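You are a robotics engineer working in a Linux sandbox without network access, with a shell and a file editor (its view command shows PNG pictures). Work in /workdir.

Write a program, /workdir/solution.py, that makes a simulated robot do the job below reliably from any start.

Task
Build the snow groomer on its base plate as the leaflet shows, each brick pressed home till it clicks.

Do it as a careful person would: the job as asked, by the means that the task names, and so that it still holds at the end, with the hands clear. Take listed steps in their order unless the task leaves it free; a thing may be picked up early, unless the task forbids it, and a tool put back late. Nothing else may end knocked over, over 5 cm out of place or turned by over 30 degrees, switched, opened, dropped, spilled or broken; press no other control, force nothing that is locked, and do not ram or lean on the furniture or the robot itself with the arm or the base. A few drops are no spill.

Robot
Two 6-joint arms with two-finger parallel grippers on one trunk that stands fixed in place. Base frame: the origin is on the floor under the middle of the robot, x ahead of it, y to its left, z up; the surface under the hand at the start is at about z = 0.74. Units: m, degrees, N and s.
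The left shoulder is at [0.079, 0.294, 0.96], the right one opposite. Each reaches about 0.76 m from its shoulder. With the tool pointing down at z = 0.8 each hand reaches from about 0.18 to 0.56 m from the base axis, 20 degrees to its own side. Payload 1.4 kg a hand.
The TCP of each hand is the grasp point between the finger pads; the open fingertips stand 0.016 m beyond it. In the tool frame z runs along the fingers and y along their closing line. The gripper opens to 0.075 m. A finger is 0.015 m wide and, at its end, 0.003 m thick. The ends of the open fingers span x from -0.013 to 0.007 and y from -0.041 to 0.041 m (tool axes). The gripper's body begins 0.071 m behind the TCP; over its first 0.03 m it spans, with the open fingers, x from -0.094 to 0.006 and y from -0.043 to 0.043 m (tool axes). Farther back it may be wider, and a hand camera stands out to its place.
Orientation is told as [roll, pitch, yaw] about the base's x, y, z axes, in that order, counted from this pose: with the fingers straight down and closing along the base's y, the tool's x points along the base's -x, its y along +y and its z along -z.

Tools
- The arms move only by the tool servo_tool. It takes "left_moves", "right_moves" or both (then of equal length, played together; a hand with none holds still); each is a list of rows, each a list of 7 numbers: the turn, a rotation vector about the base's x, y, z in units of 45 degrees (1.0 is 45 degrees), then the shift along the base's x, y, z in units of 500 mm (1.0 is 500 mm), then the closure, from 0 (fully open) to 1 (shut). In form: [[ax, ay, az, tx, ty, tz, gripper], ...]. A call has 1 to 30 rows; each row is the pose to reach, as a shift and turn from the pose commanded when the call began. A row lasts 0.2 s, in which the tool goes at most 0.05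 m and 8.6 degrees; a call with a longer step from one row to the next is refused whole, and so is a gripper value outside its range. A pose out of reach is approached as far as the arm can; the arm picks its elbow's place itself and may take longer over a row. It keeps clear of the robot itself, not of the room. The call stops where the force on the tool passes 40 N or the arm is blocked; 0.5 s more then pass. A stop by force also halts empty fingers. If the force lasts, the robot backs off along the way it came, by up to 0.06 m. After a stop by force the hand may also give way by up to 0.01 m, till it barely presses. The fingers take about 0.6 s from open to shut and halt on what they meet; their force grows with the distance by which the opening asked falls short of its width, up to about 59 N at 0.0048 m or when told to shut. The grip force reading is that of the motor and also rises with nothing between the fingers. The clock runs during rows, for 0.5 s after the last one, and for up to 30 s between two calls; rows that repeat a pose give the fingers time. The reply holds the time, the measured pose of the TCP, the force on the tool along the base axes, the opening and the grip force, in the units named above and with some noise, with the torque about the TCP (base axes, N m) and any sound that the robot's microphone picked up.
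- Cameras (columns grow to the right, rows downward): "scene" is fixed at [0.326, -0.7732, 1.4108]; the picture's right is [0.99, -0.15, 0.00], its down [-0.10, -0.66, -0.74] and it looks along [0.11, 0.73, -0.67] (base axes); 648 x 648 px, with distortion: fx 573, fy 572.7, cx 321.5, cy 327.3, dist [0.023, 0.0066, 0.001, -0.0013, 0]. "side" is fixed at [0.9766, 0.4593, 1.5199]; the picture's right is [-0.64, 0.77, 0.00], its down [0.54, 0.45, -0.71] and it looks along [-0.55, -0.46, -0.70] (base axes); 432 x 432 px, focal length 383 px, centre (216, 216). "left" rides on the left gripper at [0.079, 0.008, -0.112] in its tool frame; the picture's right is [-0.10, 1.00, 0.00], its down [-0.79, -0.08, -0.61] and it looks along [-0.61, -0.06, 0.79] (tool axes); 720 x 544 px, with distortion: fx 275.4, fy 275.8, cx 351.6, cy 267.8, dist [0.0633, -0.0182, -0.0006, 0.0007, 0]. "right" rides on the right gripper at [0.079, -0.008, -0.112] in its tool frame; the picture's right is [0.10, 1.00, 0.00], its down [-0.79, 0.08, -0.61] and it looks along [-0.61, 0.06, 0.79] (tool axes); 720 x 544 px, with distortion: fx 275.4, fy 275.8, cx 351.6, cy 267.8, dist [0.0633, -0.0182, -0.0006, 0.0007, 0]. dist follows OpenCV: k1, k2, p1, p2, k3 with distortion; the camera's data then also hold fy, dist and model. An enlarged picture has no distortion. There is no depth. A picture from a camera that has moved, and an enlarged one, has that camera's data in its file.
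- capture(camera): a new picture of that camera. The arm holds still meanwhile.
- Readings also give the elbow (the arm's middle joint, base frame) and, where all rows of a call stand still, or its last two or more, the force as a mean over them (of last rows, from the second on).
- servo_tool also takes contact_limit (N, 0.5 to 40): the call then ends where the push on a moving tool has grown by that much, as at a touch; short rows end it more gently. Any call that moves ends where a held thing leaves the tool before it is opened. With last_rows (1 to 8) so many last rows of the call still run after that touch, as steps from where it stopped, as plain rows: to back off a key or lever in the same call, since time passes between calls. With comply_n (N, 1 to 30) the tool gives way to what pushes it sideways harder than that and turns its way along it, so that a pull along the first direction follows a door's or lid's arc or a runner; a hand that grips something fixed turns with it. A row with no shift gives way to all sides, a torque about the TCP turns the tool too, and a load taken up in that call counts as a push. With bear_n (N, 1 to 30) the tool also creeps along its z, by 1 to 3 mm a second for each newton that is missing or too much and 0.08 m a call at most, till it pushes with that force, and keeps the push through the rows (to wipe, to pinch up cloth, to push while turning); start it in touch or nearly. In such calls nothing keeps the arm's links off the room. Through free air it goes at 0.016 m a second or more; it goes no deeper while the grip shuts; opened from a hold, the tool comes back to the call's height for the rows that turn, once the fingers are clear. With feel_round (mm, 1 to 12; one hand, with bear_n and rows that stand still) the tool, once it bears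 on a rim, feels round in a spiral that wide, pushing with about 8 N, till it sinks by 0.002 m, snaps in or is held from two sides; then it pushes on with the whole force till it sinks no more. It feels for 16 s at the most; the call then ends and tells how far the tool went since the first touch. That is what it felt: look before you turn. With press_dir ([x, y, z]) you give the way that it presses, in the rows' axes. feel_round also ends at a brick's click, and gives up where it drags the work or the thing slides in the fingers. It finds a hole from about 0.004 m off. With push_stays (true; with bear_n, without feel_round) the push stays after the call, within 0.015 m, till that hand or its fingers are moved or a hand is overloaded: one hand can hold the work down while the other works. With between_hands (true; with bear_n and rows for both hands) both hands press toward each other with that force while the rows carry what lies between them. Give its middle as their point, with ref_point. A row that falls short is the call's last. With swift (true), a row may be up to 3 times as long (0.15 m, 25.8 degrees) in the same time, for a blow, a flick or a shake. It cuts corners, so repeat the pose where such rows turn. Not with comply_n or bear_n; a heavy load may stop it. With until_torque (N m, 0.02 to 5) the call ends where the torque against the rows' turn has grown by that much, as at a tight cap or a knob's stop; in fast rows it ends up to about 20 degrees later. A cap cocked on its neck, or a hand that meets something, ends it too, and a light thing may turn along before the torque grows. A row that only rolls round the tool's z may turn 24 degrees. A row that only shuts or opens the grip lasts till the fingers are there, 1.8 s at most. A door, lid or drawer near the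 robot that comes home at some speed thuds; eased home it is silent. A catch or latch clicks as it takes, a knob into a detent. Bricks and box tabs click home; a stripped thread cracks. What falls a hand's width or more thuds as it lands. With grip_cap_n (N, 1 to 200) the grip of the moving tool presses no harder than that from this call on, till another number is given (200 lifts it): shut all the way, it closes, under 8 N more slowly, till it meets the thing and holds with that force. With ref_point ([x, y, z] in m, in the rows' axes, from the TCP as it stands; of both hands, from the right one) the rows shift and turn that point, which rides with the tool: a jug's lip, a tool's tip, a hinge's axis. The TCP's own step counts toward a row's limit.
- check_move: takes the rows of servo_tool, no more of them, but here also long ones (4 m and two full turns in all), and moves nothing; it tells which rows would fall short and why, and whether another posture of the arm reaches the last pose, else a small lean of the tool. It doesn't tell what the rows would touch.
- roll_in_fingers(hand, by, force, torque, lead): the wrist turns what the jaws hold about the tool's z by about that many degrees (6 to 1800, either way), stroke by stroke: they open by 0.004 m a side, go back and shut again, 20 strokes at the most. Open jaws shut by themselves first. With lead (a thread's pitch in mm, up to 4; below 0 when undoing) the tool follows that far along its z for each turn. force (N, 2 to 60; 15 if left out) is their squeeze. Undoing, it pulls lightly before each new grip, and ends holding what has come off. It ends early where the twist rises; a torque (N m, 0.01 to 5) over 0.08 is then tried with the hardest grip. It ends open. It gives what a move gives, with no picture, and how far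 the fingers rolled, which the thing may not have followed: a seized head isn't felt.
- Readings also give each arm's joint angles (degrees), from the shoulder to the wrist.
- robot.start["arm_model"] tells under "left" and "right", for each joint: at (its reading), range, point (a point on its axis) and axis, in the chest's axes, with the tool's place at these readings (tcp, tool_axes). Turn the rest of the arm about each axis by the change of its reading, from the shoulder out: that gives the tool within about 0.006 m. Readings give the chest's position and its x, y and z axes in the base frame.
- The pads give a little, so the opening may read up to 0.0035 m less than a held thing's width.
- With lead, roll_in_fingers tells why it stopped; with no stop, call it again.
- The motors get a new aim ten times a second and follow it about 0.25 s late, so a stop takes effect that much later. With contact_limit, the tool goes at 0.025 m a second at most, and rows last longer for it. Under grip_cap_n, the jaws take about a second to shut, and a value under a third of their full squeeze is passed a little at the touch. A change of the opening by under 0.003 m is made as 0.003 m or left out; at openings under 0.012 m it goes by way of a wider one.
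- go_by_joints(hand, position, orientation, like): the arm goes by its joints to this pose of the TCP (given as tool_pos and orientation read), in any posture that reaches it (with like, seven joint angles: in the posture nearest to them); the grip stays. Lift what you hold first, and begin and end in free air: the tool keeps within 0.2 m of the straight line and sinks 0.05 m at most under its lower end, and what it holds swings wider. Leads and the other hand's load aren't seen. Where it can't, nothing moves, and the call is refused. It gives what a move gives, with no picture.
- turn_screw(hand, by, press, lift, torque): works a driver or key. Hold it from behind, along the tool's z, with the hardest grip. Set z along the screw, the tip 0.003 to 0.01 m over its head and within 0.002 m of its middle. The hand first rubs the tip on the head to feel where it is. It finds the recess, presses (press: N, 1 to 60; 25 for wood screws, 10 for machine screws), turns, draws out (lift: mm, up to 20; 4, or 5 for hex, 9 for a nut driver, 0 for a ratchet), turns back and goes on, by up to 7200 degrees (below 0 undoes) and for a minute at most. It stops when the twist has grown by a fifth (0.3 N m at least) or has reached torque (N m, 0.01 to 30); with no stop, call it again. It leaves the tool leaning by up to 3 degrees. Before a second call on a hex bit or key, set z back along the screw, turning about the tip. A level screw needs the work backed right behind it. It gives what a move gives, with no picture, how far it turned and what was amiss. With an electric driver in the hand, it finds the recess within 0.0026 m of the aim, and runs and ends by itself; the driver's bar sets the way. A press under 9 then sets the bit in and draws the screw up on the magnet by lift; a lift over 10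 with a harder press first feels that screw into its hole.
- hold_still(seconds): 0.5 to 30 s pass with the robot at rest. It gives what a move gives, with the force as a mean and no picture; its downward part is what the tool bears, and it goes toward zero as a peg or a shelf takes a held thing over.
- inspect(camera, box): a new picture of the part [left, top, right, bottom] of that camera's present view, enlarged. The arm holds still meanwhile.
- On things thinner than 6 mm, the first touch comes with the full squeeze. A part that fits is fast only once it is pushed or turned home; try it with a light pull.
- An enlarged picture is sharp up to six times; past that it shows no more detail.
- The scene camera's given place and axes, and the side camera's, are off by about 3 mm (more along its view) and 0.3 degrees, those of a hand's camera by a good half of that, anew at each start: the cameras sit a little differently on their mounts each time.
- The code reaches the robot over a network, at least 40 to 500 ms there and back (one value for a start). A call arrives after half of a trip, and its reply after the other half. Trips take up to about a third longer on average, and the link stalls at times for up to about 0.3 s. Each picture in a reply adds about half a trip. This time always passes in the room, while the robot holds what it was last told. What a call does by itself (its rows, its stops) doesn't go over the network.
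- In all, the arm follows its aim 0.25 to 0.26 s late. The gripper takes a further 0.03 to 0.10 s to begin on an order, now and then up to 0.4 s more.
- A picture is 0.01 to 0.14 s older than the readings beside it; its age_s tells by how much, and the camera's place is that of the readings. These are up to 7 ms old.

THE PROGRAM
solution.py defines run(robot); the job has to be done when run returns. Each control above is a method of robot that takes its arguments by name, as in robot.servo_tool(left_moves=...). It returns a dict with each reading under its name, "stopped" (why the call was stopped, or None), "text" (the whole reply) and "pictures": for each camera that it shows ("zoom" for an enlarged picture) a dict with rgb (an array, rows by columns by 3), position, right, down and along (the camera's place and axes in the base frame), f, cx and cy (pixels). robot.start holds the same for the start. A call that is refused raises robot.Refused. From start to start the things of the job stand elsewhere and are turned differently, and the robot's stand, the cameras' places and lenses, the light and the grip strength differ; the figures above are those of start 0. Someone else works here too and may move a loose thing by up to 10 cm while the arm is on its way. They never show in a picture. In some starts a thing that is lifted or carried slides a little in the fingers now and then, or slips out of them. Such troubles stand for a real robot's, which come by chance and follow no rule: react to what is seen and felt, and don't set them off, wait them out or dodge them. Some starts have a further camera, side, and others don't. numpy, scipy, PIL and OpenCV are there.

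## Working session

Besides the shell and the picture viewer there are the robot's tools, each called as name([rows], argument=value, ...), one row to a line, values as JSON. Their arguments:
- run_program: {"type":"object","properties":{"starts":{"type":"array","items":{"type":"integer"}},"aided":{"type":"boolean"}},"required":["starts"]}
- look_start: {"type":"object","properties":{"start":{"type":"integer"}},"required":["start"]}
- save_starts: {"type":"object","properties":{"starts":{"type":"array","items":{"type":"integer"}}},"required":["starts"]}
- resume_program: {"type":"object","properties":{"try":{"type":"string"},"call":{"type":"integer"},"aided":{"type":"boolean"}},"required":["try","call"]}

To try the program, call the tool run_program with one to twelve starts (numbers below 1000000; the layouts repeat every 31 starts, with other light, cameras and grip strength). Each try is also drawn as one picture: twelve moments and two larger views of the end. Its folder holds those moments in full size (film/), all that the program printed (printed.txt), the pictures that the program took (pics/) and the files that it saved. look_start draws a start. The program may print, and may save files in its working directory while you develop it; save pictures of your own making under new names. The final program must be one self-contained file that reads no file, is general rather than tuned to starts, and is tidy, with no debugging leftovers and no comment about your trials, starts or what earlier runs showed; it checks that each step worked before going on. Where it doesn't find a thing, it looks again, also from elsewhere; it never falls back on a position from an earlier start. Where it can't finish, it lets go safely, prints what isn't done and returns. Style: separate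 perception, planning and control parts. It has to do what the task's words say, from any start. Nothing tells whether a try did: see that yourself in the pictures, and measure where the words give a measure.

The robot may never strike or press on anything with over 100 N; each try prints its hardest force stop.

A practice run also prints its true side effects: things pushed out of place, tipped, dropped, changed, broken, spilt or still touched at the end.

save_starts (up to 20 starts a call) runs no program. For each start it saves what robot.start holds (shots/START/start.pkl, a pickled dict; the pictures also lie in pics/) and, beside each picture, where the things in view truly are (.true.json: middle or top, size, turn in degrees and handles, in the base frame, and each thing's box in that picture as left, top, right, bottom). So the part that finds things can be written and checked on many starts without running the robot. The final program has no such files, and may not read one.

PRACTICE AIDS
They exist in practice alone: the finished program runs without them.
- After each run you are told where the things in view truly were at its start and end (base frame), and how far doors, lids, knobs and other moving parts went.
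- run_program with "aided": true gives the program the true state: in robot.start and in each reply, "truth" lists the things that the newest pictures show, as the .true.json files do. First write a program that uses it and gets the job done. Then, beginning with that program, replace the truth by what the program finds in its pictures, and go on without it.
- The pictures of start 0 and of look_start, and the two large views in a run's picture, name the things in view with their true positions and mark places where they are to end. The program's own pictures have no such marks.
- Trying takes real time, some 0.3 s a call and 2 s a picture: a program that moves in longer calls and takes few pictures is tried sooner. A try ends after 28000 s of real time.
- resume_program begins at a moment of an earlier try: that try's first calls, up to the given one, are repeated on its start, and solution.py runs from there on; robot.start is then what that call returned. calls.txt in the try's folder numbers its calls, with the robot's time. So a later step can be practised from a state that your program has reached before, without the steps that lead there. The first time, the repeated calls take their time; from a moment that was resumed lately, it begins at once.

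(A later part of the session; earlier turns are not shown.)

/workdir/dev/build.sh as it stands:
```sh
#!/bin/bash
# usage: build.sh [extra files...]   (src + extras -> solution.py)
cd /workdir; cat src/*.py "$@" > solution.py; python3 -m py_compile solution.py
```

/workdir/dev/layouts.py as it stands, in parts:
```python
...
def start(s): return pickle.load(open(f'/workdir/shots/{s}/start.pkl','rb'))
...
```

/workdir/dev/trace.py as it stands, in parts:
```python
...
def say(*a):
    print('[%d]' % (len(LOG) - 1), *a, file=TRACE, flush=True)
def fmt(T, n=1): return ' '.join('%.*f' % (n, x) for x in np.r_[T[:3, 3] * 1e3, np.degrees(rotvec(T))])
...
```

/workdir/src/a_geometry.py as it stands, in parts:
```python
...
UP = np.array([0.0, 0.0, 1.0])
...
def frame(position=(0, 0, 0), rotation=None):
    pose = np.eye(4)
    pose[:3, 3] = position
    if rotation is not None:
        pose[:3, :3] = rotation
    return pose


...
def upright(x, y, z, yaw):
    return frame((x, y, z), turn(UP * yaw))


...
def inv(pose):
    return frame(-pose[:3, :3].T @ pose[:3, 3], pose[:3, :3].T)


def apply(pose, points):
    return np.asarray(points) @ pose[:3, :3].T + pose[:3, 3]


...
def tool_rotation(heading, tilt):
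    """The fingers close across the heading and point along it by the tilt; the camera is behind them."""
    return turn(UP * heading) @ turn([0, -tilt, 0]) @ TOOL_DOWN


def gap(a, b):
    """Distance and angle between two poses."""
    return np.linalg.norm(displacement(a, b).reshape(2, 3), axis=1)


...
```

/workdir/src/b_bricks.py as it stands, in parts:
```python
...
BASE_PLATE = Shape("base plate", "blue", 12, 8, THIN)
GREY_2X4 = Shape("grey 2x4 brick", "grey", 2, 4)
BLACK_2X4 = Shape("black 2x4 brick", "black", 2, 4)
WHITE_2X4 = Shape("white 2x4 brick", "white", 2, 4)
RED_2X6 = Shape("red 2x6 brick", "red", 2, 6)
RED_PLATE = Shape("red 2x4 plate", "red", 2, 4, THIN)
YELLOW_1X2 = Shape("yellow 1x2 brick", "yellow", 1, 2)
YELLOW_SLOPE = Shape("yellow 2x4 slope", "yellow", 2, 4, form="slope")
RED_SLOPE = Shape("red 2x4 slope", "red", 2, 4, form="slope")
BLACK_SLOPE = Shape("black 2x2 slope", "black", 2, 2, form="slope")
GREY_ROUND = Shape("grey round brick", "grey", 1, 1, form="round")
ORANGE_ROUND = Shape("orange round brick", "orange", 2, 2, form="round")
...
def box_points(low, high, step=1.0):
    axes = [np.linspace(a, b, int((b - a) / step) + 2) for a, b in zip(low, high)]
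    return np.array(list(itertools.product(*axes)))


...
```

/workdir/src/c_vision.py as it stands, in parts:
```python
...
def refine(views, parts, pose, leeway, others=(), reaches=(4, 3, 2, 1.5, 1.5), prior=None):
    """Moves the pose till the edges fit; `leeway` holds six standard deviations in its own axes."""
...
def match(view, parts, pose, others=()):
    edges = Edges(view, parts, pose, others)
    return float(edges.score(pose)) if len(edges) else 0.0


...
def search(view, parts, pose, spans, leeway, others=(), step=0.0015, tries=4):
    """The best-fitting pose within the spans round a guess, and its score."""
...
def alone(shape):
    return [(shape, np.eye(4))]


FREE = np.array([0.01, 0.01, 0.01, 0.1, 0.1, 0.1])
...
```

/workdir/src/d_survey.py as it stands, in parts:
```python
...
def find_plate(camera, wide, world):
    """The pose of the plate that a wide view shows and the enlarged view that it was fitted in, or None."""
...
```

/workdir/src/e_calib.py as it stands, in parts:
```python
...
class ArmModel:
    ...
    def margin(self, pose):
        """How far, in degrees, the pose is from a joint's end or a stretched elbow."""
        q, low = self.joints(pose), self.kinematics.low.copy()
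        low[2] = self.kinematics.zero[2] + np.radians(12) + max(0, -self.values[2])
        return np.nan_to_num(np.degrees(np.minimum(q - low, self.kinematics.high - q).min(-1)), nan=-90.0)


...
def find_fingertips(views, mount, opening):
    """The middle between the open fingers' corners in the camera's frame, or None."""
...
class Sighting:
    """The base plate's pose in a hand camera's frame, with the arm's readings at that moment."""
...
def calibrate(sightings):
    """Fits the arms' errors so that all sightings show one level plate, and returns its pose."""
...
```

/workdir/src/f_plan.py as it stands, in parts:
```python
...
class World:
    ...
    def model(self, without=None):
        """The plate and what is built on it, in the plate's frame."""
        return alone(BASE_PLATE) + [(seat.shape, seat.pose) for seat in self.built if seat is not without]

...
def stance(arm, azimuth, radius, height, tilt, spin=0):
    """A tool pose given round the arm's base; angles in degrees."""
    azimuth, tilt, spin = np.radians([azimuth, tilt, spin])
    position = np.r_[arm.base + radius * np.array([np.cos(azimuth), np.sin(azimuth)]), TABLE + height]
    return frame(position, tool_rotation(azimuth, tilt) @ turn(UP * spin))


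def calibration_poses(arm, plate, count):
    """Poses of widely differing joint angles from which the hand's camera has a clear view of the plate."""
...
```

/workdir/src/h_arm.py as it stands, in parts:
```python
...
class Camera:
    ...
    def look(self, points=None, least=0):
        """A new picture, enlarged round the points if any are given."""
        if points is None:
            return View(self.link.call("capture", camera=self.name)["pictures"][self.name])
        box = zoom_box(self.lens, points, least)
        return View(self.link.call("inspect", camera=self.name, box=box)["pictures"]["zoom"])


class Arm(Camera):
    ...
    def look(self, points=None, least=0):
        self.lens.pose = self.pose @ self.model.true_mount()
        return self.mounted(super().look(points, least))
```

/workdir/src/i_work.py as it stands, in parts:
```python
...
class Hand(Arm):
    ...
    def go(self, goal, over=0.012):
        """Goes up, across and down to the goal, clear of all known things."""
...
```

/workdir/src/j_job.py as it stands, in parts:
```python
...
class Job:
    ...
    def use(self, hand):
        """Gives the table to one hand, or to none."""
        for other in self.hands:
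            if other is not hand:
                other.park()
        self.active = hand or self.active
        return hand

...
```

```bash
cd /workdir; cat > exp/cal2.py <<'E'

import json
NAMES={'light blue base plate':BASE_PLATE,'yellow two-by-four sloped brick':YELLOW_SLOPE,'grey two-by-four brick':GREY_2X4,'black two-by-two sloped brick':BLACK_SLOPE,'black two-by-four brick':BLACK_2X4,'red two-by-six brick':RED_2X6,'yellow one-by-two brick':YELLOW_1X2,'white two-by-four brick':WHITE_2X4,'red two-by-four sloped brick':RED_SLOPE,'red two-by-four building plate':RED_PLATE,'orange round brick':ORANGE_ROUND,'grey round brick':GREY_ROUND}
def true_pose(t):
    s=NAMES[t['name']]
    yaw=np.radians(t['yaw'])+(0 if s.form=='slope' or s is BASE_PLATE else np.pi/2)
    return s,upright(*t['centre'][:2],t['foot_top_z'][0],yaw)
def _run(robot):
    job=Job(robot);W=job.world;S=[];OUT=dict(fixed={},arms={},views=[],arm_model=robot.start['arm_model'],chest=robot.start['chest position'])
    th=robot.start['truth'];th=th['things'] if isinstance(th,dict) else th
    T=[true_pose(t) for t in th if t['name'] in NAMES];TP=[p for s,p in T if s is BASE_PLATE][0];OUT['plate']=TP;OUT['things']=[(s.name,p) for s,p in T]
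    for cam in job.fixed:
        f=find_plate(cam,cam.lens,W)
        OUT['fixed'][cam.name]=f and (f[0],f[1].pose)
        say(cam.name,f and fmt(inv(TP)@f[0]))
    for h in job.hands:
        job.use(h);wides=[];inward=-np.sign(h.model.base[1])
        def sight(pose,kind):
            h.go(pose,.06);wides.append(h.look());f=find_plate(h,wides[-1],W)
            if f:
                S.append(Sighting(h.model,f[1].q,f[1].read,inv(f[1].pose)@f[0]))
                OUT['views'].append(dict(arm=h.name,kind=kind,q=f[1].q,read=f[1].read,local=S[-1].plate,shape='base plate',true=TP,score=match(f[1],W.model(),f[0])))
                if kind=='std': W.plate=calibrate(S);W.table=W.plate[2,3]
            return f
        if not any(sight(stance(h.model,inward*az,r,.3,25),'std') for az,r in ((0,.22),(20,.3),(35,.36),(-15,.36))): continue
        std=calibration_poses(h.model,W.plate,5)
        for p in std: sight(p,'std')
        h.model.tips=find_fingertips(wides,h.model.mount,h.opening)
        OUT['arms'][h.name]=dict(mount=h.model.mount,tips=h.model.tips)
        W.plate=calibrate(S);say('plate',fmt(inv(TP)@W.plate))
        for p in calibration_poses(h.model,W.plate,10):
            if not any(gap(p,o).max()<.02 for o in std): sight(p,'more')
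        W.plate=calibrate(S);say('plate more',fmt(inv(TP)@W.plate))
        mine=sorted([(s,p) for s,p in T if s is not BASE_PLATE and s.form!='round' and np.linalg.norm(p[:2,3]-h.model.base)<.72 and p[1,3]*h.model.base[1]>-.12],key=lambda x:np.arctan2(*(x[1][:2,3]-h.model.base)[::-1]))
        rng=np.random.default_rng(1)
        for k in sorted(rng.permutation(len(mine))[:6]):
            s,p=mine[k];d=p[:2,3]-h.model.base;r=np.linalg.norm(d);az=np.degrees(np.arctan2(d[1],d[0]))
            for tilt in (0,10,20,30,40,50):
                g=frame(p[:3,3]+UP*.075,tool_rotation(np.radians(az+(rng.uniform(-80,80) if tilt<20 else 0)),np.radians(tilt)))
                if h.model.margin(g)>8: break
            else: g=stance(h.model,az,min(r-.05,.58),.08,45)
            h.go(g,.04)
            v=h.look(apply(p,box_points((-.075,-.075,0),(.075,.075,.02))),200)
            pose,sc=search(v,alone(s),p,[.036,.036,0,0,0,.1],np.array([.02,.02,.01,.03,.03,.2]),step=.002)
            pose=refine([v],alone(s),pose,FREE);sc=match(v,alone(s),pose)
            say(s,'%.2f'%sc,fmt(inv(p)@pose))
            OUT['views'].append(dict(arm=h.name,kind='brick',q=v.q,read=v.read,local=inv(v.pose)@pose,shape=s.name,true=p,score=sc))
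        pickle.dump(OUT,open('cal.pkl','wb'))
    job.use(None)
E
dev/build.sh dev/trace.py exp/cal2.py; mkdir -p bak/021; cp src/*.py bak/021/
```

```text
(no output)
```

run_program(starts=[70,86,85,91,1,4,7,10,13,16,19,28], aided=true)

```text
start 70: the program ran to its end; ended at 276 s after 113 calls; force stops 0; side effects: none; picture: runs/022_start70/film.png
truly, at the start (base frame, m): light blue base plate middle [0.596, -0.054, 0.745], turned -100.0 degrees; yellow two-by-four sloped brick middle [0.425, 0.142, 0.752], turned 99.0 degrees; grey two-by-four brick middle [0.579, 0.157, 0.752], turned 48.0 degrees; black two-by-two sloped brick middle [0.614, -0.318, 0.752], turned -79.0 degrees; black two-by-two sloped brick middle [0.372, -0.055, 0.752], turned 126.0 degrees; black two-by-four brick middle [0.408, -0.388, 0.752], turned 59.0 degrees; black two-by-four brick middle [0.446, -0.068, 0.752], turned -62.0 degrees; red two-by-six brick middle [0.414, 0.343, 0.752], turned 76.0 degrees; yellow one-by-two brick middle [0.657, 0.314, 0.752], turned 106.0 degrees; yellow one-by-two brick middle [0.371, 0.239, 0.752], turned -126.0 degrees; red two-by-six brick middle [0.577, -0.209, 0.752], turned 180.0 degrees; white two-by-four brick middle [0.399, 0.031, 0.752], turned -168.0 degrees; red two-by-four sloped brick middle [0.551, -0.504, 0.752], turned 29.0 degrees; red two-by-four building plate middle [0.528, -0.355, 0.745], turned -66.0 degrees; orange round brick middle [0.493, 0.223, 0.752], turned 169.0 degrees; grey round brick middle [0.372, 0.187, 0.752], turned 170.0 degrees
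truly, at the end (base frame, m): light blue base plate middle [0.596, -0.054, 0.745], turned -100.0 degrees; yellow two-by-four sloped brick middle [0.425, 0.142, 0.752], turned 99.0 degrees; grey two-by-four brick middle [0.579, 0.157, 0.752], turned 48.0 degrees; black two-by-two sloped brick middle [0.614, -0.318, 0.752], turned -79.0 degrees; black two-by-two sloped brick middle [0.372, -0.055, 0.752], turned 126.0 degrees; black two-by-four brick middle [0.408, -0.388, 0.752], turned 59.0 degrees; black two-by-four brick middle [0.446, -0.068, 0.752], turned -62.0 degrees; red two-by-six brick middle [0.414, 0.343, 0.752], turned 76.0 degrees; yellow one-by-two brick middle [0.657, 0.314, 0.752], turned 106.0 degrees; yellow one-by-two brick middle [0.371, 0.239, 0.752], turned -126.0 degrees; red two-by-six brick middle [0.577, -0.209, 0.752], turned 180.0 degrees; white two-by-four brick middle [0.399, 0.031, 0.752], turned -168.0 degrees; red two-by-four sloped brick middle [0.551, -0.504, 0.752], turned 29.0 degrees; red two-by-four building plate middle [0.528, -0.355, 0.745], turned -66.0 degrees; orange round brick middle [0.493, 0.223, 0.752], turned 169.0 degrees; grey round brick middle [0.372, 0.187, 0.752], turned 170.0 degrees

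start 86: the program ran to its end; ended at 214 s after 105 calls; force stops 0; side effects: none; picture: runs/022_start86/film.png
truly, at the start (base frame, m): light blue base plate middle [0.594, -0.045, 0.745], turned -24.0 degrees; yellow two-by-four sloped brick middle [0.768, -0.321, 0.752], turned -123.0 degrees; grey two-by-four brick middle [0.446, 0.242, 0.752], turned -102.0 degrees; black two-by-two sloped brick middle [0.501, -0.258, 0.752], turned -58.0 degrees; black two-by-two sloped brick middle [0.563, -0.177, 0.752], turned 180.0 degrees; black two-by-four brick middle [0.637, -0.258, 0.752], turned 49.0 degrees; black two-by-four brick middle [0.398, 0.107, 0.752], turned -99.0 degrees; red two-by-six brick middle [0.69, 0.315, 0.752], turned -140.0 degrees; yellow one-by-two brick middle [0.481, 0.086, 0.752], turned -158.0 degrees; yellow one-by-two brick middle [0.657, 0.221, 0.752], turned 120.0 degrees; red two-by-six brick middle [0.426, -0.043, 0.752], turned -62.0 degrees; white two-by-four brick middle [0.506, 0.209, 0.752], turned -93.0 degrees; red two-by-four sloped brick middle [0.469, -0.192, 0.752], turned -88.0 degrees; red two-by-four building plate middle [0.437, -0.444, 0.745], turned 14.0 degrees; orange round brick middle [0.538, 0.331, 0.752], turned -60.0 degrees; grey round brick middle [0.41, 0.357, 0.752], turned 41.0 degrees
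truly, at the end (base frame, m): light blue base plate middle [0.594, -0.045, 0.745], turned -24.0 degrees; yellow two-by-four sloped brick middle [0.768, -0.321, 0.752], turned -123.0 degrees; grey two-by-four brick middle [0.446, 0.242, 0.752], turned -102.0 degrees; black two-by-two sloped brick middle [0.501, -0.258, 0.752], turned -58.0 degrees; black two-by-two sloped brick middle [0.563, -0.177, 0.752], turned 180.0 degrees; black two-by-four brick middle [0.637, -0.258, 0.752], turned 49.0 degrees; black two-by-four brick middle [0.398, 0.107, 0.752], turned -99.0 degrees; red two-by-six brick middle [0.69, 0.315, 0.752], turned -140.0 degrees; yellow one-by-two brick middle [0.481, 0.086, 0.752], turned -158.0 degrees; yellow one-by-two brick middle [0.657, 0.221, 0.752], turned 120.0 degrees; red two-by-six brick middle [0.426, -0.043, 0.752], turned -62.0 degrees; white two-by-four brick middle [0.506, 0.209, 0.752], turned -93.0 degrees; red two-by-four sloped brick middle [0.469, -0.192, 0.752], turned -88.0 degrees; red two-by-four building plate middle [0.437, -0.444, 0.745], turned 14.0 degrees; orange round brick middle [0.538, 0.331, 0.752], turned -60.0 degrees; grey round brick middle [0.41, 0.357, 0.752], turned 41.0 degrees

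start 85: the program ran to its end; ended at 208 s after 107 calls; force stops 0; side effects: none; picture: runs/022_start85/film.png
truly, at the start (base frame, m): light blue base plate middle [0.624, -0.035, 0.745], turned -12.0 degrees; yellow two-by-four sloped brick middle [0.515, -0.231, 0.752], turned 69.0 degrees; grey two-by-four brick middle [0.379, 0.128, 0.752], turned -66.0 degrees; black two-by-two sloped brick middle [0.767, -0.316, 0.752], turned -1.0 degrees; black two-by-two sloped brick middle [0.443, -0.189, 0.752], turned -1.0 degrees; black two-by-four brick middle [0.434, -0.47, 0.752], turned -106.0 degrees; black two-by-four brick middle [0.451, -0.042, 0.752], turned -145.0 degrees; red two-by-six brick middle [0.561, 0.23, 0.752], turned 78.0 degrees; yellow one-by-two brick middle [0.372, 0.375, 0.752], turned -60.0 degrees; yellow one-by-two brick middle [0.471, 0.126, 0.752], turned -110.0 degrees; red two-by-six brick middle [0.59, -0.195, 0.752], turned 81.0 degrees; white two-by-four brick middle [0.38, 0.038, 0.752], turned -81.0 degrees; red two-by-four sloped brick middle [0.546, -0.345, 0.752], turned -43.0 degrees; red two-by-four building plate middle [0.592, -0.482, 0.745], turned 76.0 degrees; orange round brick middle [0.499, 0.398, 0.752], turned 103.0 degrees; grey round brick middle [0.446, 0.072, 0.752], turned 150.0 degrees
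truly, at the end (base frame, m): light blue base plate middle [0.624, -0.035, 0.745], turned -12.0 degrees; yellow two-by-four sloped brick middle [0.515, -0.231, 0.752], turned 69.0 degrees; grey two-by-four brick middle [0.379, 0.128, 0.752], turned -66.0 degrees; black two-by-two sloped brick middle [0.767, -0.316, 0.752], turned -1.0 degrees; black two-by-two sloped brick middle [0.443, -0.189, 0.752], turned -1.0 degrees; black two-by-four brick middle [0.434, -0.47, 0.752], turned -106.0 degrees; black two-by-four brick middle [0.451, -0.042, 0.752], turned -145.0 degrees; red two-by-six brick middle [0.561, 0.23, 0.752], turned 78.0 degrees; yellow one-by-two brick middle [0.372, 0.375, 0.752], turned -60.0 degrees; yellow one-by-two brick middle [0.471, 0.126, 0.752], turned -110.0 degrees; red two-by-six brick middle [0.59, -0.195, 0.752], turned 81.0 degrees; white two-by-four brick middle [0.38, 0.038, 0.752], turned -81.0 degrees; red two-by-four sloped brick middle [0.546, -0.345, 0.752], turned -43.0 degrees; red two-by-four building plate middle [0.592, -0.482, 0.745], turned 76.0 degrees; orange round brick middle [0.499, 0.398, 0.752], turned 103.0 degrees; grey round brick middle [0.446, 0.072, 0.752], turned 150.0 degrees

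start 91: the program ran to its end; ended at 254 s after 109 calls; force stops 0; side effects: none; picture: runs/022_start91/film.png
truly, at the start (base frame, m): light blue base plate middle [0.625, -0.04, 0.745], turned -151.0 degrees; yellow two-by-four sloped brick middle [0.702, -0.386, 0.752], turned 24.0 degrees; grey two-by-four brick middle [0.521, 0.111, 0.752], turned -169.0 degrees; black two-by-two sloped brick middle [0.469, -0.468, 0.752], turned -17.0 degrees; black two-by-two sloped brick middle [0.501, -0.314, 0.752], turned -89.0 degrees; black two-by-four brick middle [0.604, -0.533, 0.752], turned 58.0 degrees; black two-by-four brick middle [0.478, 0.232, 0.752], turned -92.0 degrees; red two-by-six brick middle [0.58, 0.424, 0.752], turned 119.0 degrees; yellow one-by-two brick middle [0.753, 0.262, 0.752], turned -12.0 degrees; yellow one-by-two brick middle [0.425, 0.211, 0.752], turned -33.0 degrees; red two-by-six brick middle [0.547, -0.219, 0.752], turned 180.0 degrees; white two-by-four brick middle [0.43, -0.015, 0.752], turned -150.0 degrees; red two-by-four sloped brick middle [0.433, -0.09, 0.752], turned 92.0 degrees; red two-by-four building plate middle [0.727, -0.241, 0.745], turned 114.0 degrees; orange round brick middle [0.674, 0.171, 0.752], turned -82.0 degrees; grey round brick middle [0.461, 0.156, 0.752], turned -63.0 degrees
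truly, at the end (base frame, m): light blue base plate middle [0.625, -0.04, 0.745], turned -151.0 degrees; yellow two-by-four sloped brick middle [0.702, -0.386, 0.752], turned 24.0 degrees; grey two-by-four brick middle [0.521, 0.111, 0.752], turned -169.0 degrees; black two-by-two sloped brick middle [0.469, -0.468, 0.752], turned -17.0 degrees; black two-by-two sloped brick middle [0.501, -0.314, 0.752], turned -89.0 degrees; black two-by-four brick middle [0.604, -0.533, 0.752], turned 58.0 degrees; black two-by-four brick middle [0.478, 0.232, 0.752], turned -92.0 degrees; red two-by-six brick middle [0.58, 0.424, 0.752], turned 119.0 degrees; yellow one-by-two brick middle [0.753, 0.262, 0.752], turned -12.0 degrees; yellow one-by-two brick middle [0.425, 0.211, 0.752], turned -33.0 degrees; red two-by-six brick middle [0.547, -0.219, 0.752], turned 180.0 degrees; white two-by-four brick middle [0.43, -0.015, 0.752], turned -150.0 degrees; red two-by-four sloped brick middle [0.433, -0.09, 0.752], turned 92.0 degrees; red two-by-four building plate middle [0.727, -0.241, 0.745], turned 114.0 degrees; orange round brick middle [0.674, 0.171, 0.752], turned -82.0 degrees; grey round brick middle [0.461, 0.156, 0.752], turned -63.0 degrees

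start 1: the program ran to its end; ended at 229 s after 102 calls; force stops 0; side effects: none; picture: runs/022_start1/film.png
truly, at the start (base frame, m): light blue base plate middle [0.447, -0.015, 0.745], turned 5.0 degrees; yellow two-by-four sloped brick middle [0.556, -0.213, 0.752], turned -1.0 degrees; grey two-by-four brick middle [0.538, 0.189, 0.752], turned -146.0 degrees; black two-by-two sloped brick middle [0.408, -0.467, 0.752], turned 164.0 degrees; black two-by-two sloped brick middle [0.386, -0.274, 0.752], turned -128.0 degrees; black two-by-four brick middle [0.623, -0.385, 0.752], turned -131.0 degrees; black two-by-four brick middle [0.433, 0.214, 0.752], turned -95.0 degrees; red two-by-six brick middle [0.493, 0.464, 0.752], turned -130.0 degrees; yellow one-by-two brick middle [0.533, -0.123, 0.752], turned -160.0 degrees; yellow one-by-two brick middle [0.729, 0.257, 0.752], turned -78.0 degrees; red two-by-six brick middle [0.409, -0.197, 0.752], turned -153.0 degrees; white two-by-four brick middle [0.615, 0.097, 0.752], turned 60.0 degrees; red two-by-four sloped brick middle [0.655, -0.147, 0.752], turned -23.0 degrees; red two-by-four building plate middle [0.623, -0.509, 0.745], turned 99.0 degrees; orange round brick middle [0.514, 0.095, 0.752], turned 9.0 degrees; grey round brick middle [0.374, 0.092, 0.752], turned 125.0 degrees
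truly, at the end (base frame, m): light blue base plate middle [0.447, -0.015, 0.745], turned 5.0 degrees; yellow two-by-four sloped brick middle [0.556, -0.213, 0.752], turned -1.0 degrees; grey two-by-four brick middle [0.538, 0.189, 0.752], turned -146.0 degrees; black two-by-two sloped brick middle [0.408, -0.467, 0.752], turned 164.0 degrees; black two-by-two sloped brick middle [0.386, -0.274, 0.752], turned -128.0 degrees; black two-by-four brick middle [0.623, -0.385, 0.752], turned -131.0 degrees; black two-by-four brick middle [0.433, 0.214, 0.752], turned -95.0 degrees; red two-by-six brick middle [0.493, 0.464, 0.752], turned -130.0 degrees; yellow one-by-two brick middle [0.533, -0.123, 0.752], turned -160.0 degrees; yellow one-by-two brick middle [0.729, 0.257, 0.752], turned -78.0 degrees; red two-by-six brick middle [0.409, -0.197, 0.752], turned -153.0 degrees; white two-by-four brick middle [0.615, 0.097, 0.752], turned 60.0 degrees; red two-by-four sloped brick middle [0.655, -0.147, 0.752], turned -23.0 degrees; red two-by-four building plate middle [0.623, -0.509, 0.745], turned 99.0 degrees; orange round brick middle [0.514, 0.095, 0.752], turned 9.0 degrees; grey round brick middle [0.374, 0.092, 0.752], turned 125.0 degrees

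start 4: the program ran to its end; ended at 255 s after 99 calls; force stops 0; side effects: none; picture: runs/022_start4/film.png
truly, at the start (base frame, m): light blue base plate middle [0.527, -0.096, 0.745], turned 92.0 degrees; yellow two-by-four sloped brick middle [0.495, -0.268, 0.752], turned 83.0 degrees; grey two-by-four brick middle [0.526, 0.09, 0.752], turned -121.0 degrees; black two-by-two sloped brick middle [0.647, -0.402, 0.752], turned -50.0 degrees; black two-by-two sloped brick middle [0.581, -0.453, 0.752], turned 104.0 degrees; black two-by-four brick middle [0.498, -0.402, 0.752], turned 167.0 degrees; black two-by-four brick middle [0.402, -0.02, 0.752], turned -169.0 degrees; red two-by-six brick middle [0.601, 0.359, 0.752], turned -36.0 degrees; yellow one-by-two brick middle [0.677, -0.024, 0.752], turned 180.0 degrees; yellow one-by-two brick middle [0.454, 0.092, 0.752], turned -64.0 degrees; red two-by-six brick middle [0.639, -0.303, 0.752], turned -143.0 degrees; white two-by-four brick middle [0.424, 0.32, 0.752], turned 142.0 degrees; red two-by-four sloped brick middle [0.481, -0.554, 0.752], turned -117.0 degrees; red two-by-four building plate middle [0.373, -0.142, 0.745], turned 90.0 degrees; orange round brick middle [0.374, 0.046, 0.752], turned 122.0 degrees; grey round brick middle [0.517, 0.193, 0.752], turned -179.0 degrees
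truly, at the end (base frame, m): light blue base plate middle [0.527, -0.096, 0.745], turned 92.0 degrees; yellow two-by-four sloped brick middle [0.495, -0.268, 0.752], turned 83.0 degrees; grey two-by-four brick middle [0.526, 0.09, 0.752], turned -121.0 degrees; black two-by-two sloped brick middle [0.647, -0.402, 0.752], turned -50.0 degrees; black two-by-two sloped brick middle [0.581, -0.453, 0.752], turned 104.0 degrees; black two-by-four brick middle [0.498, -0.402, 0.752], turned 167.0 degrees; black two-by-four brick middle [0.402, -0.02, 0.752], turned -169.0 degrees; red two-by-six brick middle [0.601, 0.359, 0.752], turned -36.0 degrees; yellow one-by-two brick middle [0.677, -0.024, 0.752], turned 180.0 degrees; yellow one-by-two brick middle [0.454, 0.092, 0.752], turned -64.0 degrees; red two-by-six brick middle [0.639, -0.303, 0.752], turned -143.0 degrees; white two-by-four brick middle [0.424, 0.32, 0.752], turned 142.0 degrees; red two-by-four sloped brick middle [0.481, -0.554, 0.752], turned -117.0 degrees; red two-by-four building plate middle [0.373, -0.142, 0.745], turned 90.0 degrees; orange round brick middle [0.374, 0.046, 0.752], turned 122.0 degrees; grey round brick middle [0.517, 0.193, 0.752], turned -179.0 degrees

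start 7: the program ran to its end; ended at 196 s after 103 calls; force stops 0; side effects: none; picture: runs/022_start7/film.png
truly, at the start (base frame, m): light blue base plate middle [0.62, -0.016, 0.745], turned 21.0 degrees; yellow two-by-four sloped brick middle [0.651, -0.49, 0.752], turned 132.0 degrees; grey two-by-four brick middle [0.57, 0.192, 0.752], turned -87.0 degrees; black two-by-two sloped brick middle [0.443, -0.422, 0.752], turned 159.0 degrees; black two-by-two sloped brick middle [0.533, -0.376, 0.752], turned 19.0 degrees; black two-by-four brick middle [0.636, -0.289, 0.752], turned 19.0 degrees; black two-by-four brick middle [0.441, 0.185, 0.752], turned 61.0 degrees; red two-by-six brick middle [0.544, 0.305, 0.752], turned 132.0 degrees; yellow one-by-two brick middle [0.473, -0.109, 0.752], turned -94.0 degrees; yellow one-by-two brick middle [0.428, 0.28, 0.752], turned -166.0 degrees; red two-by-six brick middle [0.527, -0.484, 0.752], turned 65.0 degrees; white two-by-four brick middle [0.416, 0.046, 0.752], turned -8.0 degrees; red two-by-four sloped brick middle [0.452, -0.274, 0.752], turned -118.0 degrees; red two-by-four building plate middle [0.592, -0.176, 0.745], turned 110.0 degrees; orange round brick middle [0.501, 0.388, 0.752], turned -84.0 degrees; grey round brick middle [0.62, 0.14, 0.752], turned -165.0 degrees
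truly, at the end (base frame, m): light blue base plate middle [0.62, -0.016, 0.745], turned 21.0 degrees; yellow two-by-four sloped brick middle [0.651, -0.49, 0.752], turned 132.0 degrees; grey two-by-four brick middle [0.57, 0.192, 0.752], turned -87.0 degrees; black two-by-two sloped brick middle [0.443, -0.422, 0.752], turned 159.0 degrees; black two-by-two sloped brick middle [0.533, -0.376, 0.752], turned 19.0 degrees; black two-by-four brick middle [0.636, -0.289, 0.752], turned 19.0 degrees; black two-by-four brick middle [0.441, 0.185, 0.752], turned 61.0 degrees; red two-by-six brick middle [0.544, 0.305, 0.752], turned 132.0 degrees; yellow one-by-two brick middle [0.473, -0.109, 0.752], turned -94.0 degrees; yellow one-by-two brick middle [0.428, 0.28, 0.752], turned -166.0 degrees; red two-by-six brick middle [0.527, -0.484, 0.752], turned 65.0 degrees; white two-by-four brick middle [0.416, 0.046, 0.752], turned -8.0 degrees; red two-by-four sloped brick middle [0.452, -0.274, 0.752], turned -118.0 degrees; red two-by-four building plate middle [0.592, -0.176, 0.745], turned 110.0 degrees; orange round brick middle [0.501, 0.388, 0.752], turned -84.0 degrees; grey round brick middle [0.62, 0.14, 0.752], turned -165.0 degrees

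start 10: the program ran to its end; ended at 184 s after 95 calls; force stops 0; side effects: none; picture: runs/022_start10/film.png
truly, at the start (base frame, m): light blue base plate middle [0.504, 0.102, 0.745], turned 5.0 degrees; yellow two-by-four sloped brick middle [0.491, -0.354, 0.752], turned 55.0 degrees; grey two-by-four brick middle [0.532, 0.252, 0.752], turned 173.0 degrees; black two-by-two sloped brick middle [0.605, -0.366, 0.752], turned -71.0 degrees; black two-by-two sloped brick middle [0.602, -0.197, 0.752], turned -94.0 degrees; black two-by-four brick middle [0.424, -0.127, 0.752], turned -93.0 degrees; black two-by-four brick middle [0.496, -0.023, 0.752], turned -102.0 degrees; red two-by-six brick middle [0.687, 0.284, 0.752], turned 52.0 degrees; yellow one-by-two brick middle [0.367, -0.065, 0.752], turned -113.0 degrees; yellow one-by-two brick middle [0.495, 0.324, 0.752], turned -6.0 degrees; red two-by-six brick middle [0.491, -0.126, 0.752], turned -70.0 degrees; white two-by-four brick middle [0.374, -0.203, 0.752], turned -17.0 degrees; red two-by-four sloped brick middle [0.58, -0.27, 0.752], turned -84.0 degrees; red two-by-four building plate middle [0.411, -0.434, 0.745], turned -76.0 degrees; orange round brick middle [0.515, 0.391, 0.752], turned -63.0 degrees; grey round brick middle [0.481, 0.471, 0.752], turned 37.0 degrees
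truly, at the end (base frame, m): light blue base plate middle [0.504, 0.102, 0.745], turned 5.0 degrees; yellow two-by-four sloped brick middle [0.491, -0.354, 0.752], turned 55.0 degrees; grey two-by-four brick middle [0.532, 0.252, 0.752], turned 173.0 degrees; black two-by-two sloped brick middle [0.605, -0.366, 0.752], turned -71.0 degrees; black two-by-two sloped brick middle [0.602, -0.197, 0.752], turned -94.0 degrees; black two-by-four brick middle [0.424, -0.127, 0.752], turned -93.0 degrees; black two-by-four brick middle [0.496, -0.023, 0.752], turned -102.0 degrees; red two-by-six brick middle [0.687, 0.284, 0.752], turned 52.0 degrees; yellow one-by-two brick middle [0.367, -0.065, 0.752], turned -113.0 degrees; yellow one-by-two brick middle [0.495, 0.324, 0.752], turned -6.0 degrees; red two-by-six brick middle [0.491, -0.126, 0.752], turned -70.0 degrees; white two-by-four brick middle [0.374, -0.203, 0.752], turned -17.0 degrees; red two-by-four sloped brick middle [0.58, -0.27, 0.752], turned -84.0 degrees; red two-by-four building plate middle [0.411, -0.434, 0.745], turned -76.0 degrees; orange round brick middle [0.515, 0.391, 0.752], turned -63.0 degrees; grey round brick middle [0.481, 0.471, 0.752], turned 37.0 degrees

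start 13: the program ran to its end; ended at 181 s after 95 calls; force stops 0; side effects: none; picture: runs/022_start13/film.png
truly, at the start (base frame, m): light blue base plate middle [0.535, -0.019, 0.745], turned -87.0 degrees; yellow two-by-four sloped brick middle [0.405, 0.19, 0.752], turned -59.0 degrees; grey two-by-four brick middle [0.645, 0.149, 0.752], turned 6.0 degrees; black two-by-two sloped brick middle [0.399, -0.297, 0.752], turned 7.0 degrees; black two-by-two sloped brick middle [0.411, 0.009, 0.752], turned 63.0 degrees; black two-by-four brick middle [0.634, -0.411, 0.752], turned -75.0 degrees; black two-by-four brick middle [0.553, 0.229, 0.752], turned -50.0 degrees; red two-by-six brick middle [0.72, 0.253, 0.752], turned 101.0 degrees; yellow one-by-two brick middle [0.387, 0.336, 0.752], turned -157.0 degrees; yellow one-by-two brick middle [0.369, 0.083, 0.752], turned -124.0 degrees; red two-by-six brick middle [0.45, -0.214, 0.752], turned -95.0 degrees; white two-by-four brick middle [0.392, 0.453, 0.752], turned 12.0 degrees; red two-by-four sloped brick middle [0.561, -0.189, 0.752], turned 85.0 degrees; red two-by-four building plate middle [0.53, -0.305, 0.745], turned -177.0 degrees; orange round brick middle [0.503, 0.309, 0.752], turned -46.0 degrees; grey round brick middle [0.491, 0.178, 0.752], turned -113.0 degrees
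truly, at the end (base frame, m): light blue base plate middle [0.535, -0.019, 0.745], turned -87.0 degrees; yellow two-by-four sloped brick middle [0.405, 0.19, 0.752], turned -59.0 degrees; grey two-by-four brick middle [0.645, 0.149, 0.752], turned 6.0 degrees; black two-by-two sloped brick middle [0.399, -0.297, 0.752], turned 7.0 degrees; black two-by-two sloped brick middle [0.411, 0.009, 0.752], turned 63.0 degrees; black two-by-four brick middle [0.634, -0.411, 0.752], turned -75.0 degrees; black two-by-four brick middle [0.553, 0.229, 0.752], turned -50.0 degrees; red two-by-six brick middle [0.72, 0.253, 0.752], turned 101.0 degrees; yellow one-by-two brick middle [0.387, 0.336, 0.752], turned -157.0 degrees; yellow one-by-two brick middle [0.369, 0.083, 0.752], turned -124.0 degrees; red two-by-six brick middle [0.503, -0.189, 0.752], turned -93.0 degrees; white two-by-four brick middle [0.392, 0.453, 0.752], turned 12.0 degrees; red two-by-four sloped brick middle [0.561, -0.189, 0.752], turned 85.0 degrees; red two-by-four building plate middle [0.53, -0.305, 0.745], turned -177.0 degrees; orange round brick middle [0.503, 0.309, 0.752], turned -46.0 degrees; grey round brick middle [0.491, 0.178, 0.752], turned -113.0 degrees

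start 16: the program ran to its end; ended at 220 s after 105 calls; force stops 0; side effects: none; picture: runs/022_start16/film.png
truly, at the start (base frame, m): light blue base plate middle [0.571, -0.23, 0.745], turned -9.0 degrees; yellow two-by-four sloped brick middle [0.515, -0.376, 0.752], turned -128.0 degrees; grey two-by-four brick middle [0.461, 0.307, 0.752], turned -38.0 degrees; black two-by-two sloped brick middle [0.651, -0.519, 0.752], turned 58.0 degrees; black two-by-two sloped brick middle [0.628, -0.371, 0.752], turned 15.0 degrees; black two-by-four brick middle [0.388, -0.275, 0.752], turned 123.0 degrees; black two-by-four brick middle [0.44, 0.085, 0.752], turned -91.0 degrees; red two-by-six brick middle [0.649, 0.219, 0.752], turned 6.0 degrees; yellow one-by-two brick middle [0.385, -0.104, 0.752], turned -7.0 degrees; yellow one-by-two brick middle [0.477, -0.014, 0.752], turned 179.0 degrees; red two-by-six brick middle [0.438, -0.517, 0.752], turned 78.0 degrees; white two-by-four brick middle [0.595, 0.053, 0.752], turned -58.0 degrees; red two-by-four sloped brick middle [0.525, -0.494, 0.752], turned 109.0 degrees; red two-by-four building plate middle [0.39, -0.169, 0.745], turned 49.0 degrees; orange round brick middle [0.45, 0.182, 0.752], turned -119.0 degrees; grey round brick middle [0.506, -0.051, 0.752], turned -22.0 degrees
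truly, at the end (base frame, m): light blue base plate middle [0.571, -0.23, 0.745], turned -9.0 degrees; yellow two-by-four sloped brick middle [0.515, -0.376, 0.752], turned -128.0 degrees; grey two-by-four brick middle [0.461, 0.307, 0.752], turned -38.0 degrees; black two-by-two sloped brick middle [0.651, -0.519, 0.752], turned 58.0 degrees; black two-by-two sloped brick middle [0.628, -0.371, 0.752], turned 15.0 degrees; black two-by-four brick middle [0.388, -0.275, 0.752], turned 123.0 degrees; black two-by-four brick middle [0.44, 0.085, 0.752], turned -91.0 degrees; red two-by-six brick middle [0.649, 0.219, 0.752], turned 6.0 degrees; yellow one-by-two brick middle [0.385, -0.104, 0.752], turned -7.0 degrees; yellow one-by-two brick middle [0.477, -0.014, 0.752], turned 179.0 degrees; red two-by-six brick middle [0.438, -0.517, 0.752], turned 78.0 degrees; white two-by-four brick middle [0.595, 0.053, 0.752], turned -58.0 degrees; red two-by-four sloped brick middle [0.525, -0.494, 0.752], turned 109.0 degrees; red two-by-four building plate middle [0.39, -0.169, 0.745], turned 49.0 degrees; orange round brick middle [0.45, 0.182, 0.752], turned -119.0 degrees; grey round brick middle [0.506, -0.051, 0.752], turned -22.0 degrees

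start 19: the program ran to its end; ended at 221 s after 102 calls; force stops 0; side effects: none; picture: runs/022_start19/film.png
truly, at the start (base frame, m): light blue base plate middle [0.631, -0.189, 0.745], turned -1.0 degrees; yellow two-by-four sloped brick middle [0.443, -0.106, 0.752], turned -20.0 degrees; grey two-by-four brick middle [0.673, 0.079, 0.752], turned 65.0 degrees; black two-by-two sloped brick middle [0.444, -0.422, 0.752], turned -168.0 degrees; black two-by-two sloped brick middle [0.732, -0.441, 0.752], turned -83.0 degrees; black two-by-four brick middle [0.437, -0.194, 0.752], turned 6.0 degrees; black two-by-four brick middle [0.438, 0.381, 0.752], turned 51.0 degrees; red two-by-six brick middle [0.513, 0.013, 0.752], turned -52.0 degrees; yellow one-by-two brick middle [0.489, 0.212, 0.752], turned 51.0 degrees; yellow one-by-two brick middle [0.476, 0.275, 0.752], turned 85.0 degrees; red two-by-six brick middle [0.438, -0.3, 0.752], turned -133.0 degrees; white two-by-four brick middle [0.639, -0.028, 0.752], turned -151.0 degrees; red two-by-four sloped brick middle [0.534, -0.432, 0.752], turned -68.0 degrees; red two-by-four building plate middle [0.487, -0.555, 0.745], turned 101.0 degrees; orange round brick middle [0.578, 0.189, 0.752], turned 132.0 degrees; grey round brick middle [0.478, 0.091, 0.752], turned -88.0 degrees
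truly, at the end (base frame, m): light blue base plate middle [0.631, -0.189, 0.745], turned -1.0 degrees; yellow two-by-four sloped brick middle [0.443, -0.106, 0.752], turned -20.0 degrees; grey two-by-four brick middle [0.673, 0.079, 0.752], turned 65.0 degrees; black two-by-two sloped brick middle [0.444, -0.422, 0.752], turned -168.0 degrees; black two-by-two sloped brick middle [0.732, -0.441, 0.752], turned -83.0 degrees; black two-by-four brick middle [0.437, -0.194, 0.752], turned 6.0 degrees; black two-by-four brick middle [0.438, 0.381, 0.752], turned 51.0 degrees; red two-by-six brick middle [0.513, 0.013, 0.752], turned -52.0 degrees; yellow one-by-two brick middle [0.489, 0.212, 0.752], turned 51.0 degrees; yellow one-by-two brick middle [0.476, 0.275, 0.752], turned 85.0 degrees; red two-by-six brick middle [0.438, -0.3, 0.752], turned -133.0 degrees; white two-by-four brick middle [0.639, -0.028, 0.752], turned -151.0 degrees; red two-by-four sloped brick middle [0.534, -0.432, 0.752], turned -68.0 degrees; red two-by-four building plate middle [0.44, -0.586, 0.745], turned 99.0 degrees; orange round brick middle [0.578, 0.189, 0.752], turned 132.0 degrees; grey round brick middle [0.478, 0.091, 0.752], turned -88.0 degrees

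start 28: the program ran to its end; ended at 185 s after 97 calls; force stops 0; side effects: none; picture: runs/022_start28/film.png
truly, at the start (base frame, m): light blue base plate middle [0.6, -0.056, 0.745], turned -92.0 degrees; yellow two-by-four sloped brick middle [0.423, -0.279, 0.752], turned 8.0 degrees; grey two-by-four brick middle [0.595, 0.092, 0.752], turned 29.0 degrees; black two-by-two sloped brick middle [0.4, -0.141, 0.752], turned -3.0 degrees; black two-by-two sloped brick middle [0.466, -0.396, 0.752], turned -144.0 degrees; black two-by-four brick middle [0.569, -0.222, 0.752], turned 119.0 degrees; black two-by-four brick middle [0.631, 0.389, 0.752], turned 44.0 degrees; red two-by-six brick middle [0.69, 0.179, 0.752], turned -22.0 degrees; yellow one-by-two brick middle [0.566, 0.195, 0.752], turned -90.0 degrees; yellow one-by-two brick middle [0.493, 0.008, 0.752], turned -24.0 degrees; red two-by-six brick middle [0.421, 0.12, 0.752], turned -67.0 degrees; white two-by-four brick middle [0.471, 0.498, 0.752], turned -48.0 degrees; red two-by-four sloped brick middle [0.494, -0.175, 0.752], turned 172.0 degrees; red two-by-four building plate middle [0.663, -0.277, 0.745], turned -135.0 degrees; orange round brick middle [0.437, 0.382, 0.752], turned 123.0 degrees; grey round brick middle [0.534, 0.257, 0.752], turned 75.0 degrees
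truly, at the end (base frame, m): light blue base plate middle [0.6, -0.056, 0.745], turned -92.0 degrees; yellow two-by-four sloped brick middle [0.423, -0.279, 0.752], turned 8.0 degrees; grey two-by-four brick middle [0.595, 0.092, 0.752], turned 29.0 degrees; black two-by-two sloped brick middle [0.4, -0.141, 0.752], turned -3.0 degrees; black two-by-two sloped brick middle [0.466, -0.396, 0.752], turned -144.0 degrees; black two-by-four brick middle [0.569, -0.222, 0.752], turned 119.0 degrees; black two-by-four brick middle [0.631, 0.389, 0.752], turned 44.0 degrees; red two-by-six brick middle [0.69, 0.179, 0.752], turned -22.0 degrees; yellow one-by-two brick middle [0.566, 0.195, 0.752], turned -90.0 degrees; yellow one-by-two brick middle [0.493, 0.008, 0.752], turned -24.0 degrees; red two-by-six brick middle [0.421, 0.12, 0.752], turned -67.0 degrees; white two-by-four brick middle [0.471, 0.498, 0.752], turned -48.0 degrees; red two-by-four sloped brick middle [0.494, -0.175, 0.752], turned 172.0 degrees; red two-by-four building plate middle [0.663, -0.277, 0.745], turned -135.0 degrees; orange round brick middle [0.437, 0.382, 0.752], turned 123.0 degrees; grey round brick middle [0.534, 0.257, 0.752], turned 75.0 degrees
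```

```bash
cd /workdir; for r in runs/022*; do echo $r $(grep -h "scene\|side\|plate" $r/trace.txt | grep -v "plate 0\.\|2x4 plate" | sed 's/\[[0-9]*\] //' | awk '{printf "%s | ", $0}' | cut -c1-330); done
```

```text
runs/022_start1 scene 2.3 -3.4 -6.6 0.0 -0.2 0.6 | side 1.1 0.0 0.8 0.0 -0.1 0.5 | plate 15.0 1.6 -0.5 0.0 0.0 0.5 | plate more 14.8 0.6 -1.4 0.0 0.0 0.4 | plate 7.7 11.0 -1.7 0.0 0.0 1.9 | plate more 7.2 11.5 -1.4 0.0 0.0 1.9 |
runs/022_start10 scene 5.9 -2.2 4.9 0.1 0.1 -0.0 | side None | plate 3.6 0.1 -1.8 0.0 0.0 0.9 | plate more 3.8 -0.5 -1.8 0.0 0.0 0.9 | plate -6.9 16.5 0.0 0.0 0.0 2.5 | plate more -6.5 16.8 0.4 0.0 0.0 2.4 |
runs/022_start13 scene -9.8 2.7 3.5 -0.7 -0.1 -179.9 | side -0.0 4.6 -1.0 0.1 0.0 -179.7 | plate -0.2 5.6 -2.1 -0.0 -0.0 -179.5 | plate more -1.2 5.1 -2.0 -0.0 -0.0 -179.4 | plate -4.6 3.9 -1.2 -0.0 -0.0 -179.1 | plate more -5.2 3.7 -0.8 -0.0 -0.0 -179.1 |
runs/022_start16 scene 2.4 6.2 -2.2 -0.1 0.2 -179.9 | side 0.4 -1.2 -3.3 0.0 0.1 179.9 | plate -1.0 3.9 -1.5 0.0 0.0 179.9 | plate more -0.4 1.7 -1.6 0.0 0.0 179.6 | plate 2.2 -6.3 -2.0 0.0 0.0 178.7 | plate more 2.3 -6.3 -2.4 0.0 0.0 178.7 |
runs/022_start19 scene -5.0 0.8 -2.1 -0.5 -0.2 -179.8 | side None | plate -5.0 -2.8 -0.7 -0.0 -0.0 -179.5 | plate more -6.0 -0.3 -0.5 -0.0 -0.0 -179.3 | plate -5.1 -3.2 -0.8 -0.0 -0.0 -179.6 | plate more -5.2 -2.6 -0.8 -0.0 -0.0 -179.6 |
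runs/022_start28 scene -0.6 7.8 -2.5 -0.2 0.5 -179.5 | side 1.4 -1.6 2.2 0.3 -0.1 -179.5 | plate -3.5 9.5 -0.4 -0.0 -0.0 -179.6 | plate more -1.4 10.1 -0.8 -0.0 -0.0 -179.8 | plate -6.5 6.6 -1.4 -0.0 -0.0 -179.1 | plate more -7.4 5.7 -1.3 -0.0 -0.0 -179.0 |
runs/022_start4 scene 6.7 -10.6 0.5 -0.2 0.1 0.6 | side None | plate -0.6 17.2 3.1 0.0 0.0 0.5 | plate more 0.3 18.0 3.0 0.0 0.0 0.5 | plate -7.5 13.8 2.4 0.0 0.0 -0.7 | plate more -6.5 13.7 2.2 0.0 0.0 -0.7 |
runs/022_start7 scene 4.8 -1.8 -0.2 0.1 -0.1 -0.1 | side None | plate 6.1 0.1 -2.0 0.0 0.0 0.1 | plate more 5.8 -1.1 -1.5 0.0 0.0 -0.1 | plate 4.5 7.9 -0.9 0.0 0.0 0.8 | plate more 4.2 9.3 -0.8 0.0 0.0 0.9 |
runs/022_start70 scene 1.2 4.1 -3.3 -0.1 0.3 -180.0 | side None | plate 1.9 -38.4 8.6 0.0 0.0 179.6 | plate more 2.3 -38.3 9.4 0.0 0.0 179.6 | plate 24.6 -22.5 6.1 0.0 0.0 177.0 | plate more 25.0 -22.1 4.4 0.0 0.0 177.0 |
runs/022_start85 scene -2.5 -3.9 -1.1 -0.0 0.4 179.5 | side 1.1 -1.1 -1.1 0.2 -0.1 179.6 | plate 8.9 -0.9 -1.7 0.0 0.0 180.0 | plate more 5.6 1.1 -2.0 -0.0 -0.0 -179.7 | plate more -0.4 9.5 -0.7 -0.0 -0.0 -178.9 |
runs/022_start86 scene -0.0 3.3 11.6 -0.1 0.9 179.7 | side None | plate 17.8 8.3 -0.6 0.0 0.0 179.6 | plate more 17.8 8.0 -1.5 0.0 0.0 179.6 | plate 1.9 21.5 -1.2 -0.0 -0.0 -178.5 | plate more 2.1 21.2 -1.1 -0.0 -0.0 -178.6 |
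runs/022_start91 scene None | side 0.2 4.2 3.5 0.0 -0.5 179.5 | plate 5.1 -1.8 -0.8 0.0 0.0 180.0 | plate more 4.8 -1.8 -0.8 0.0 0.0 179.8 | plate 4.8 2.9 -0.6 0.0 0.0 179.3 | plate more 4.8 2.5 -0.4 0.0 0.0 179.4 |
```

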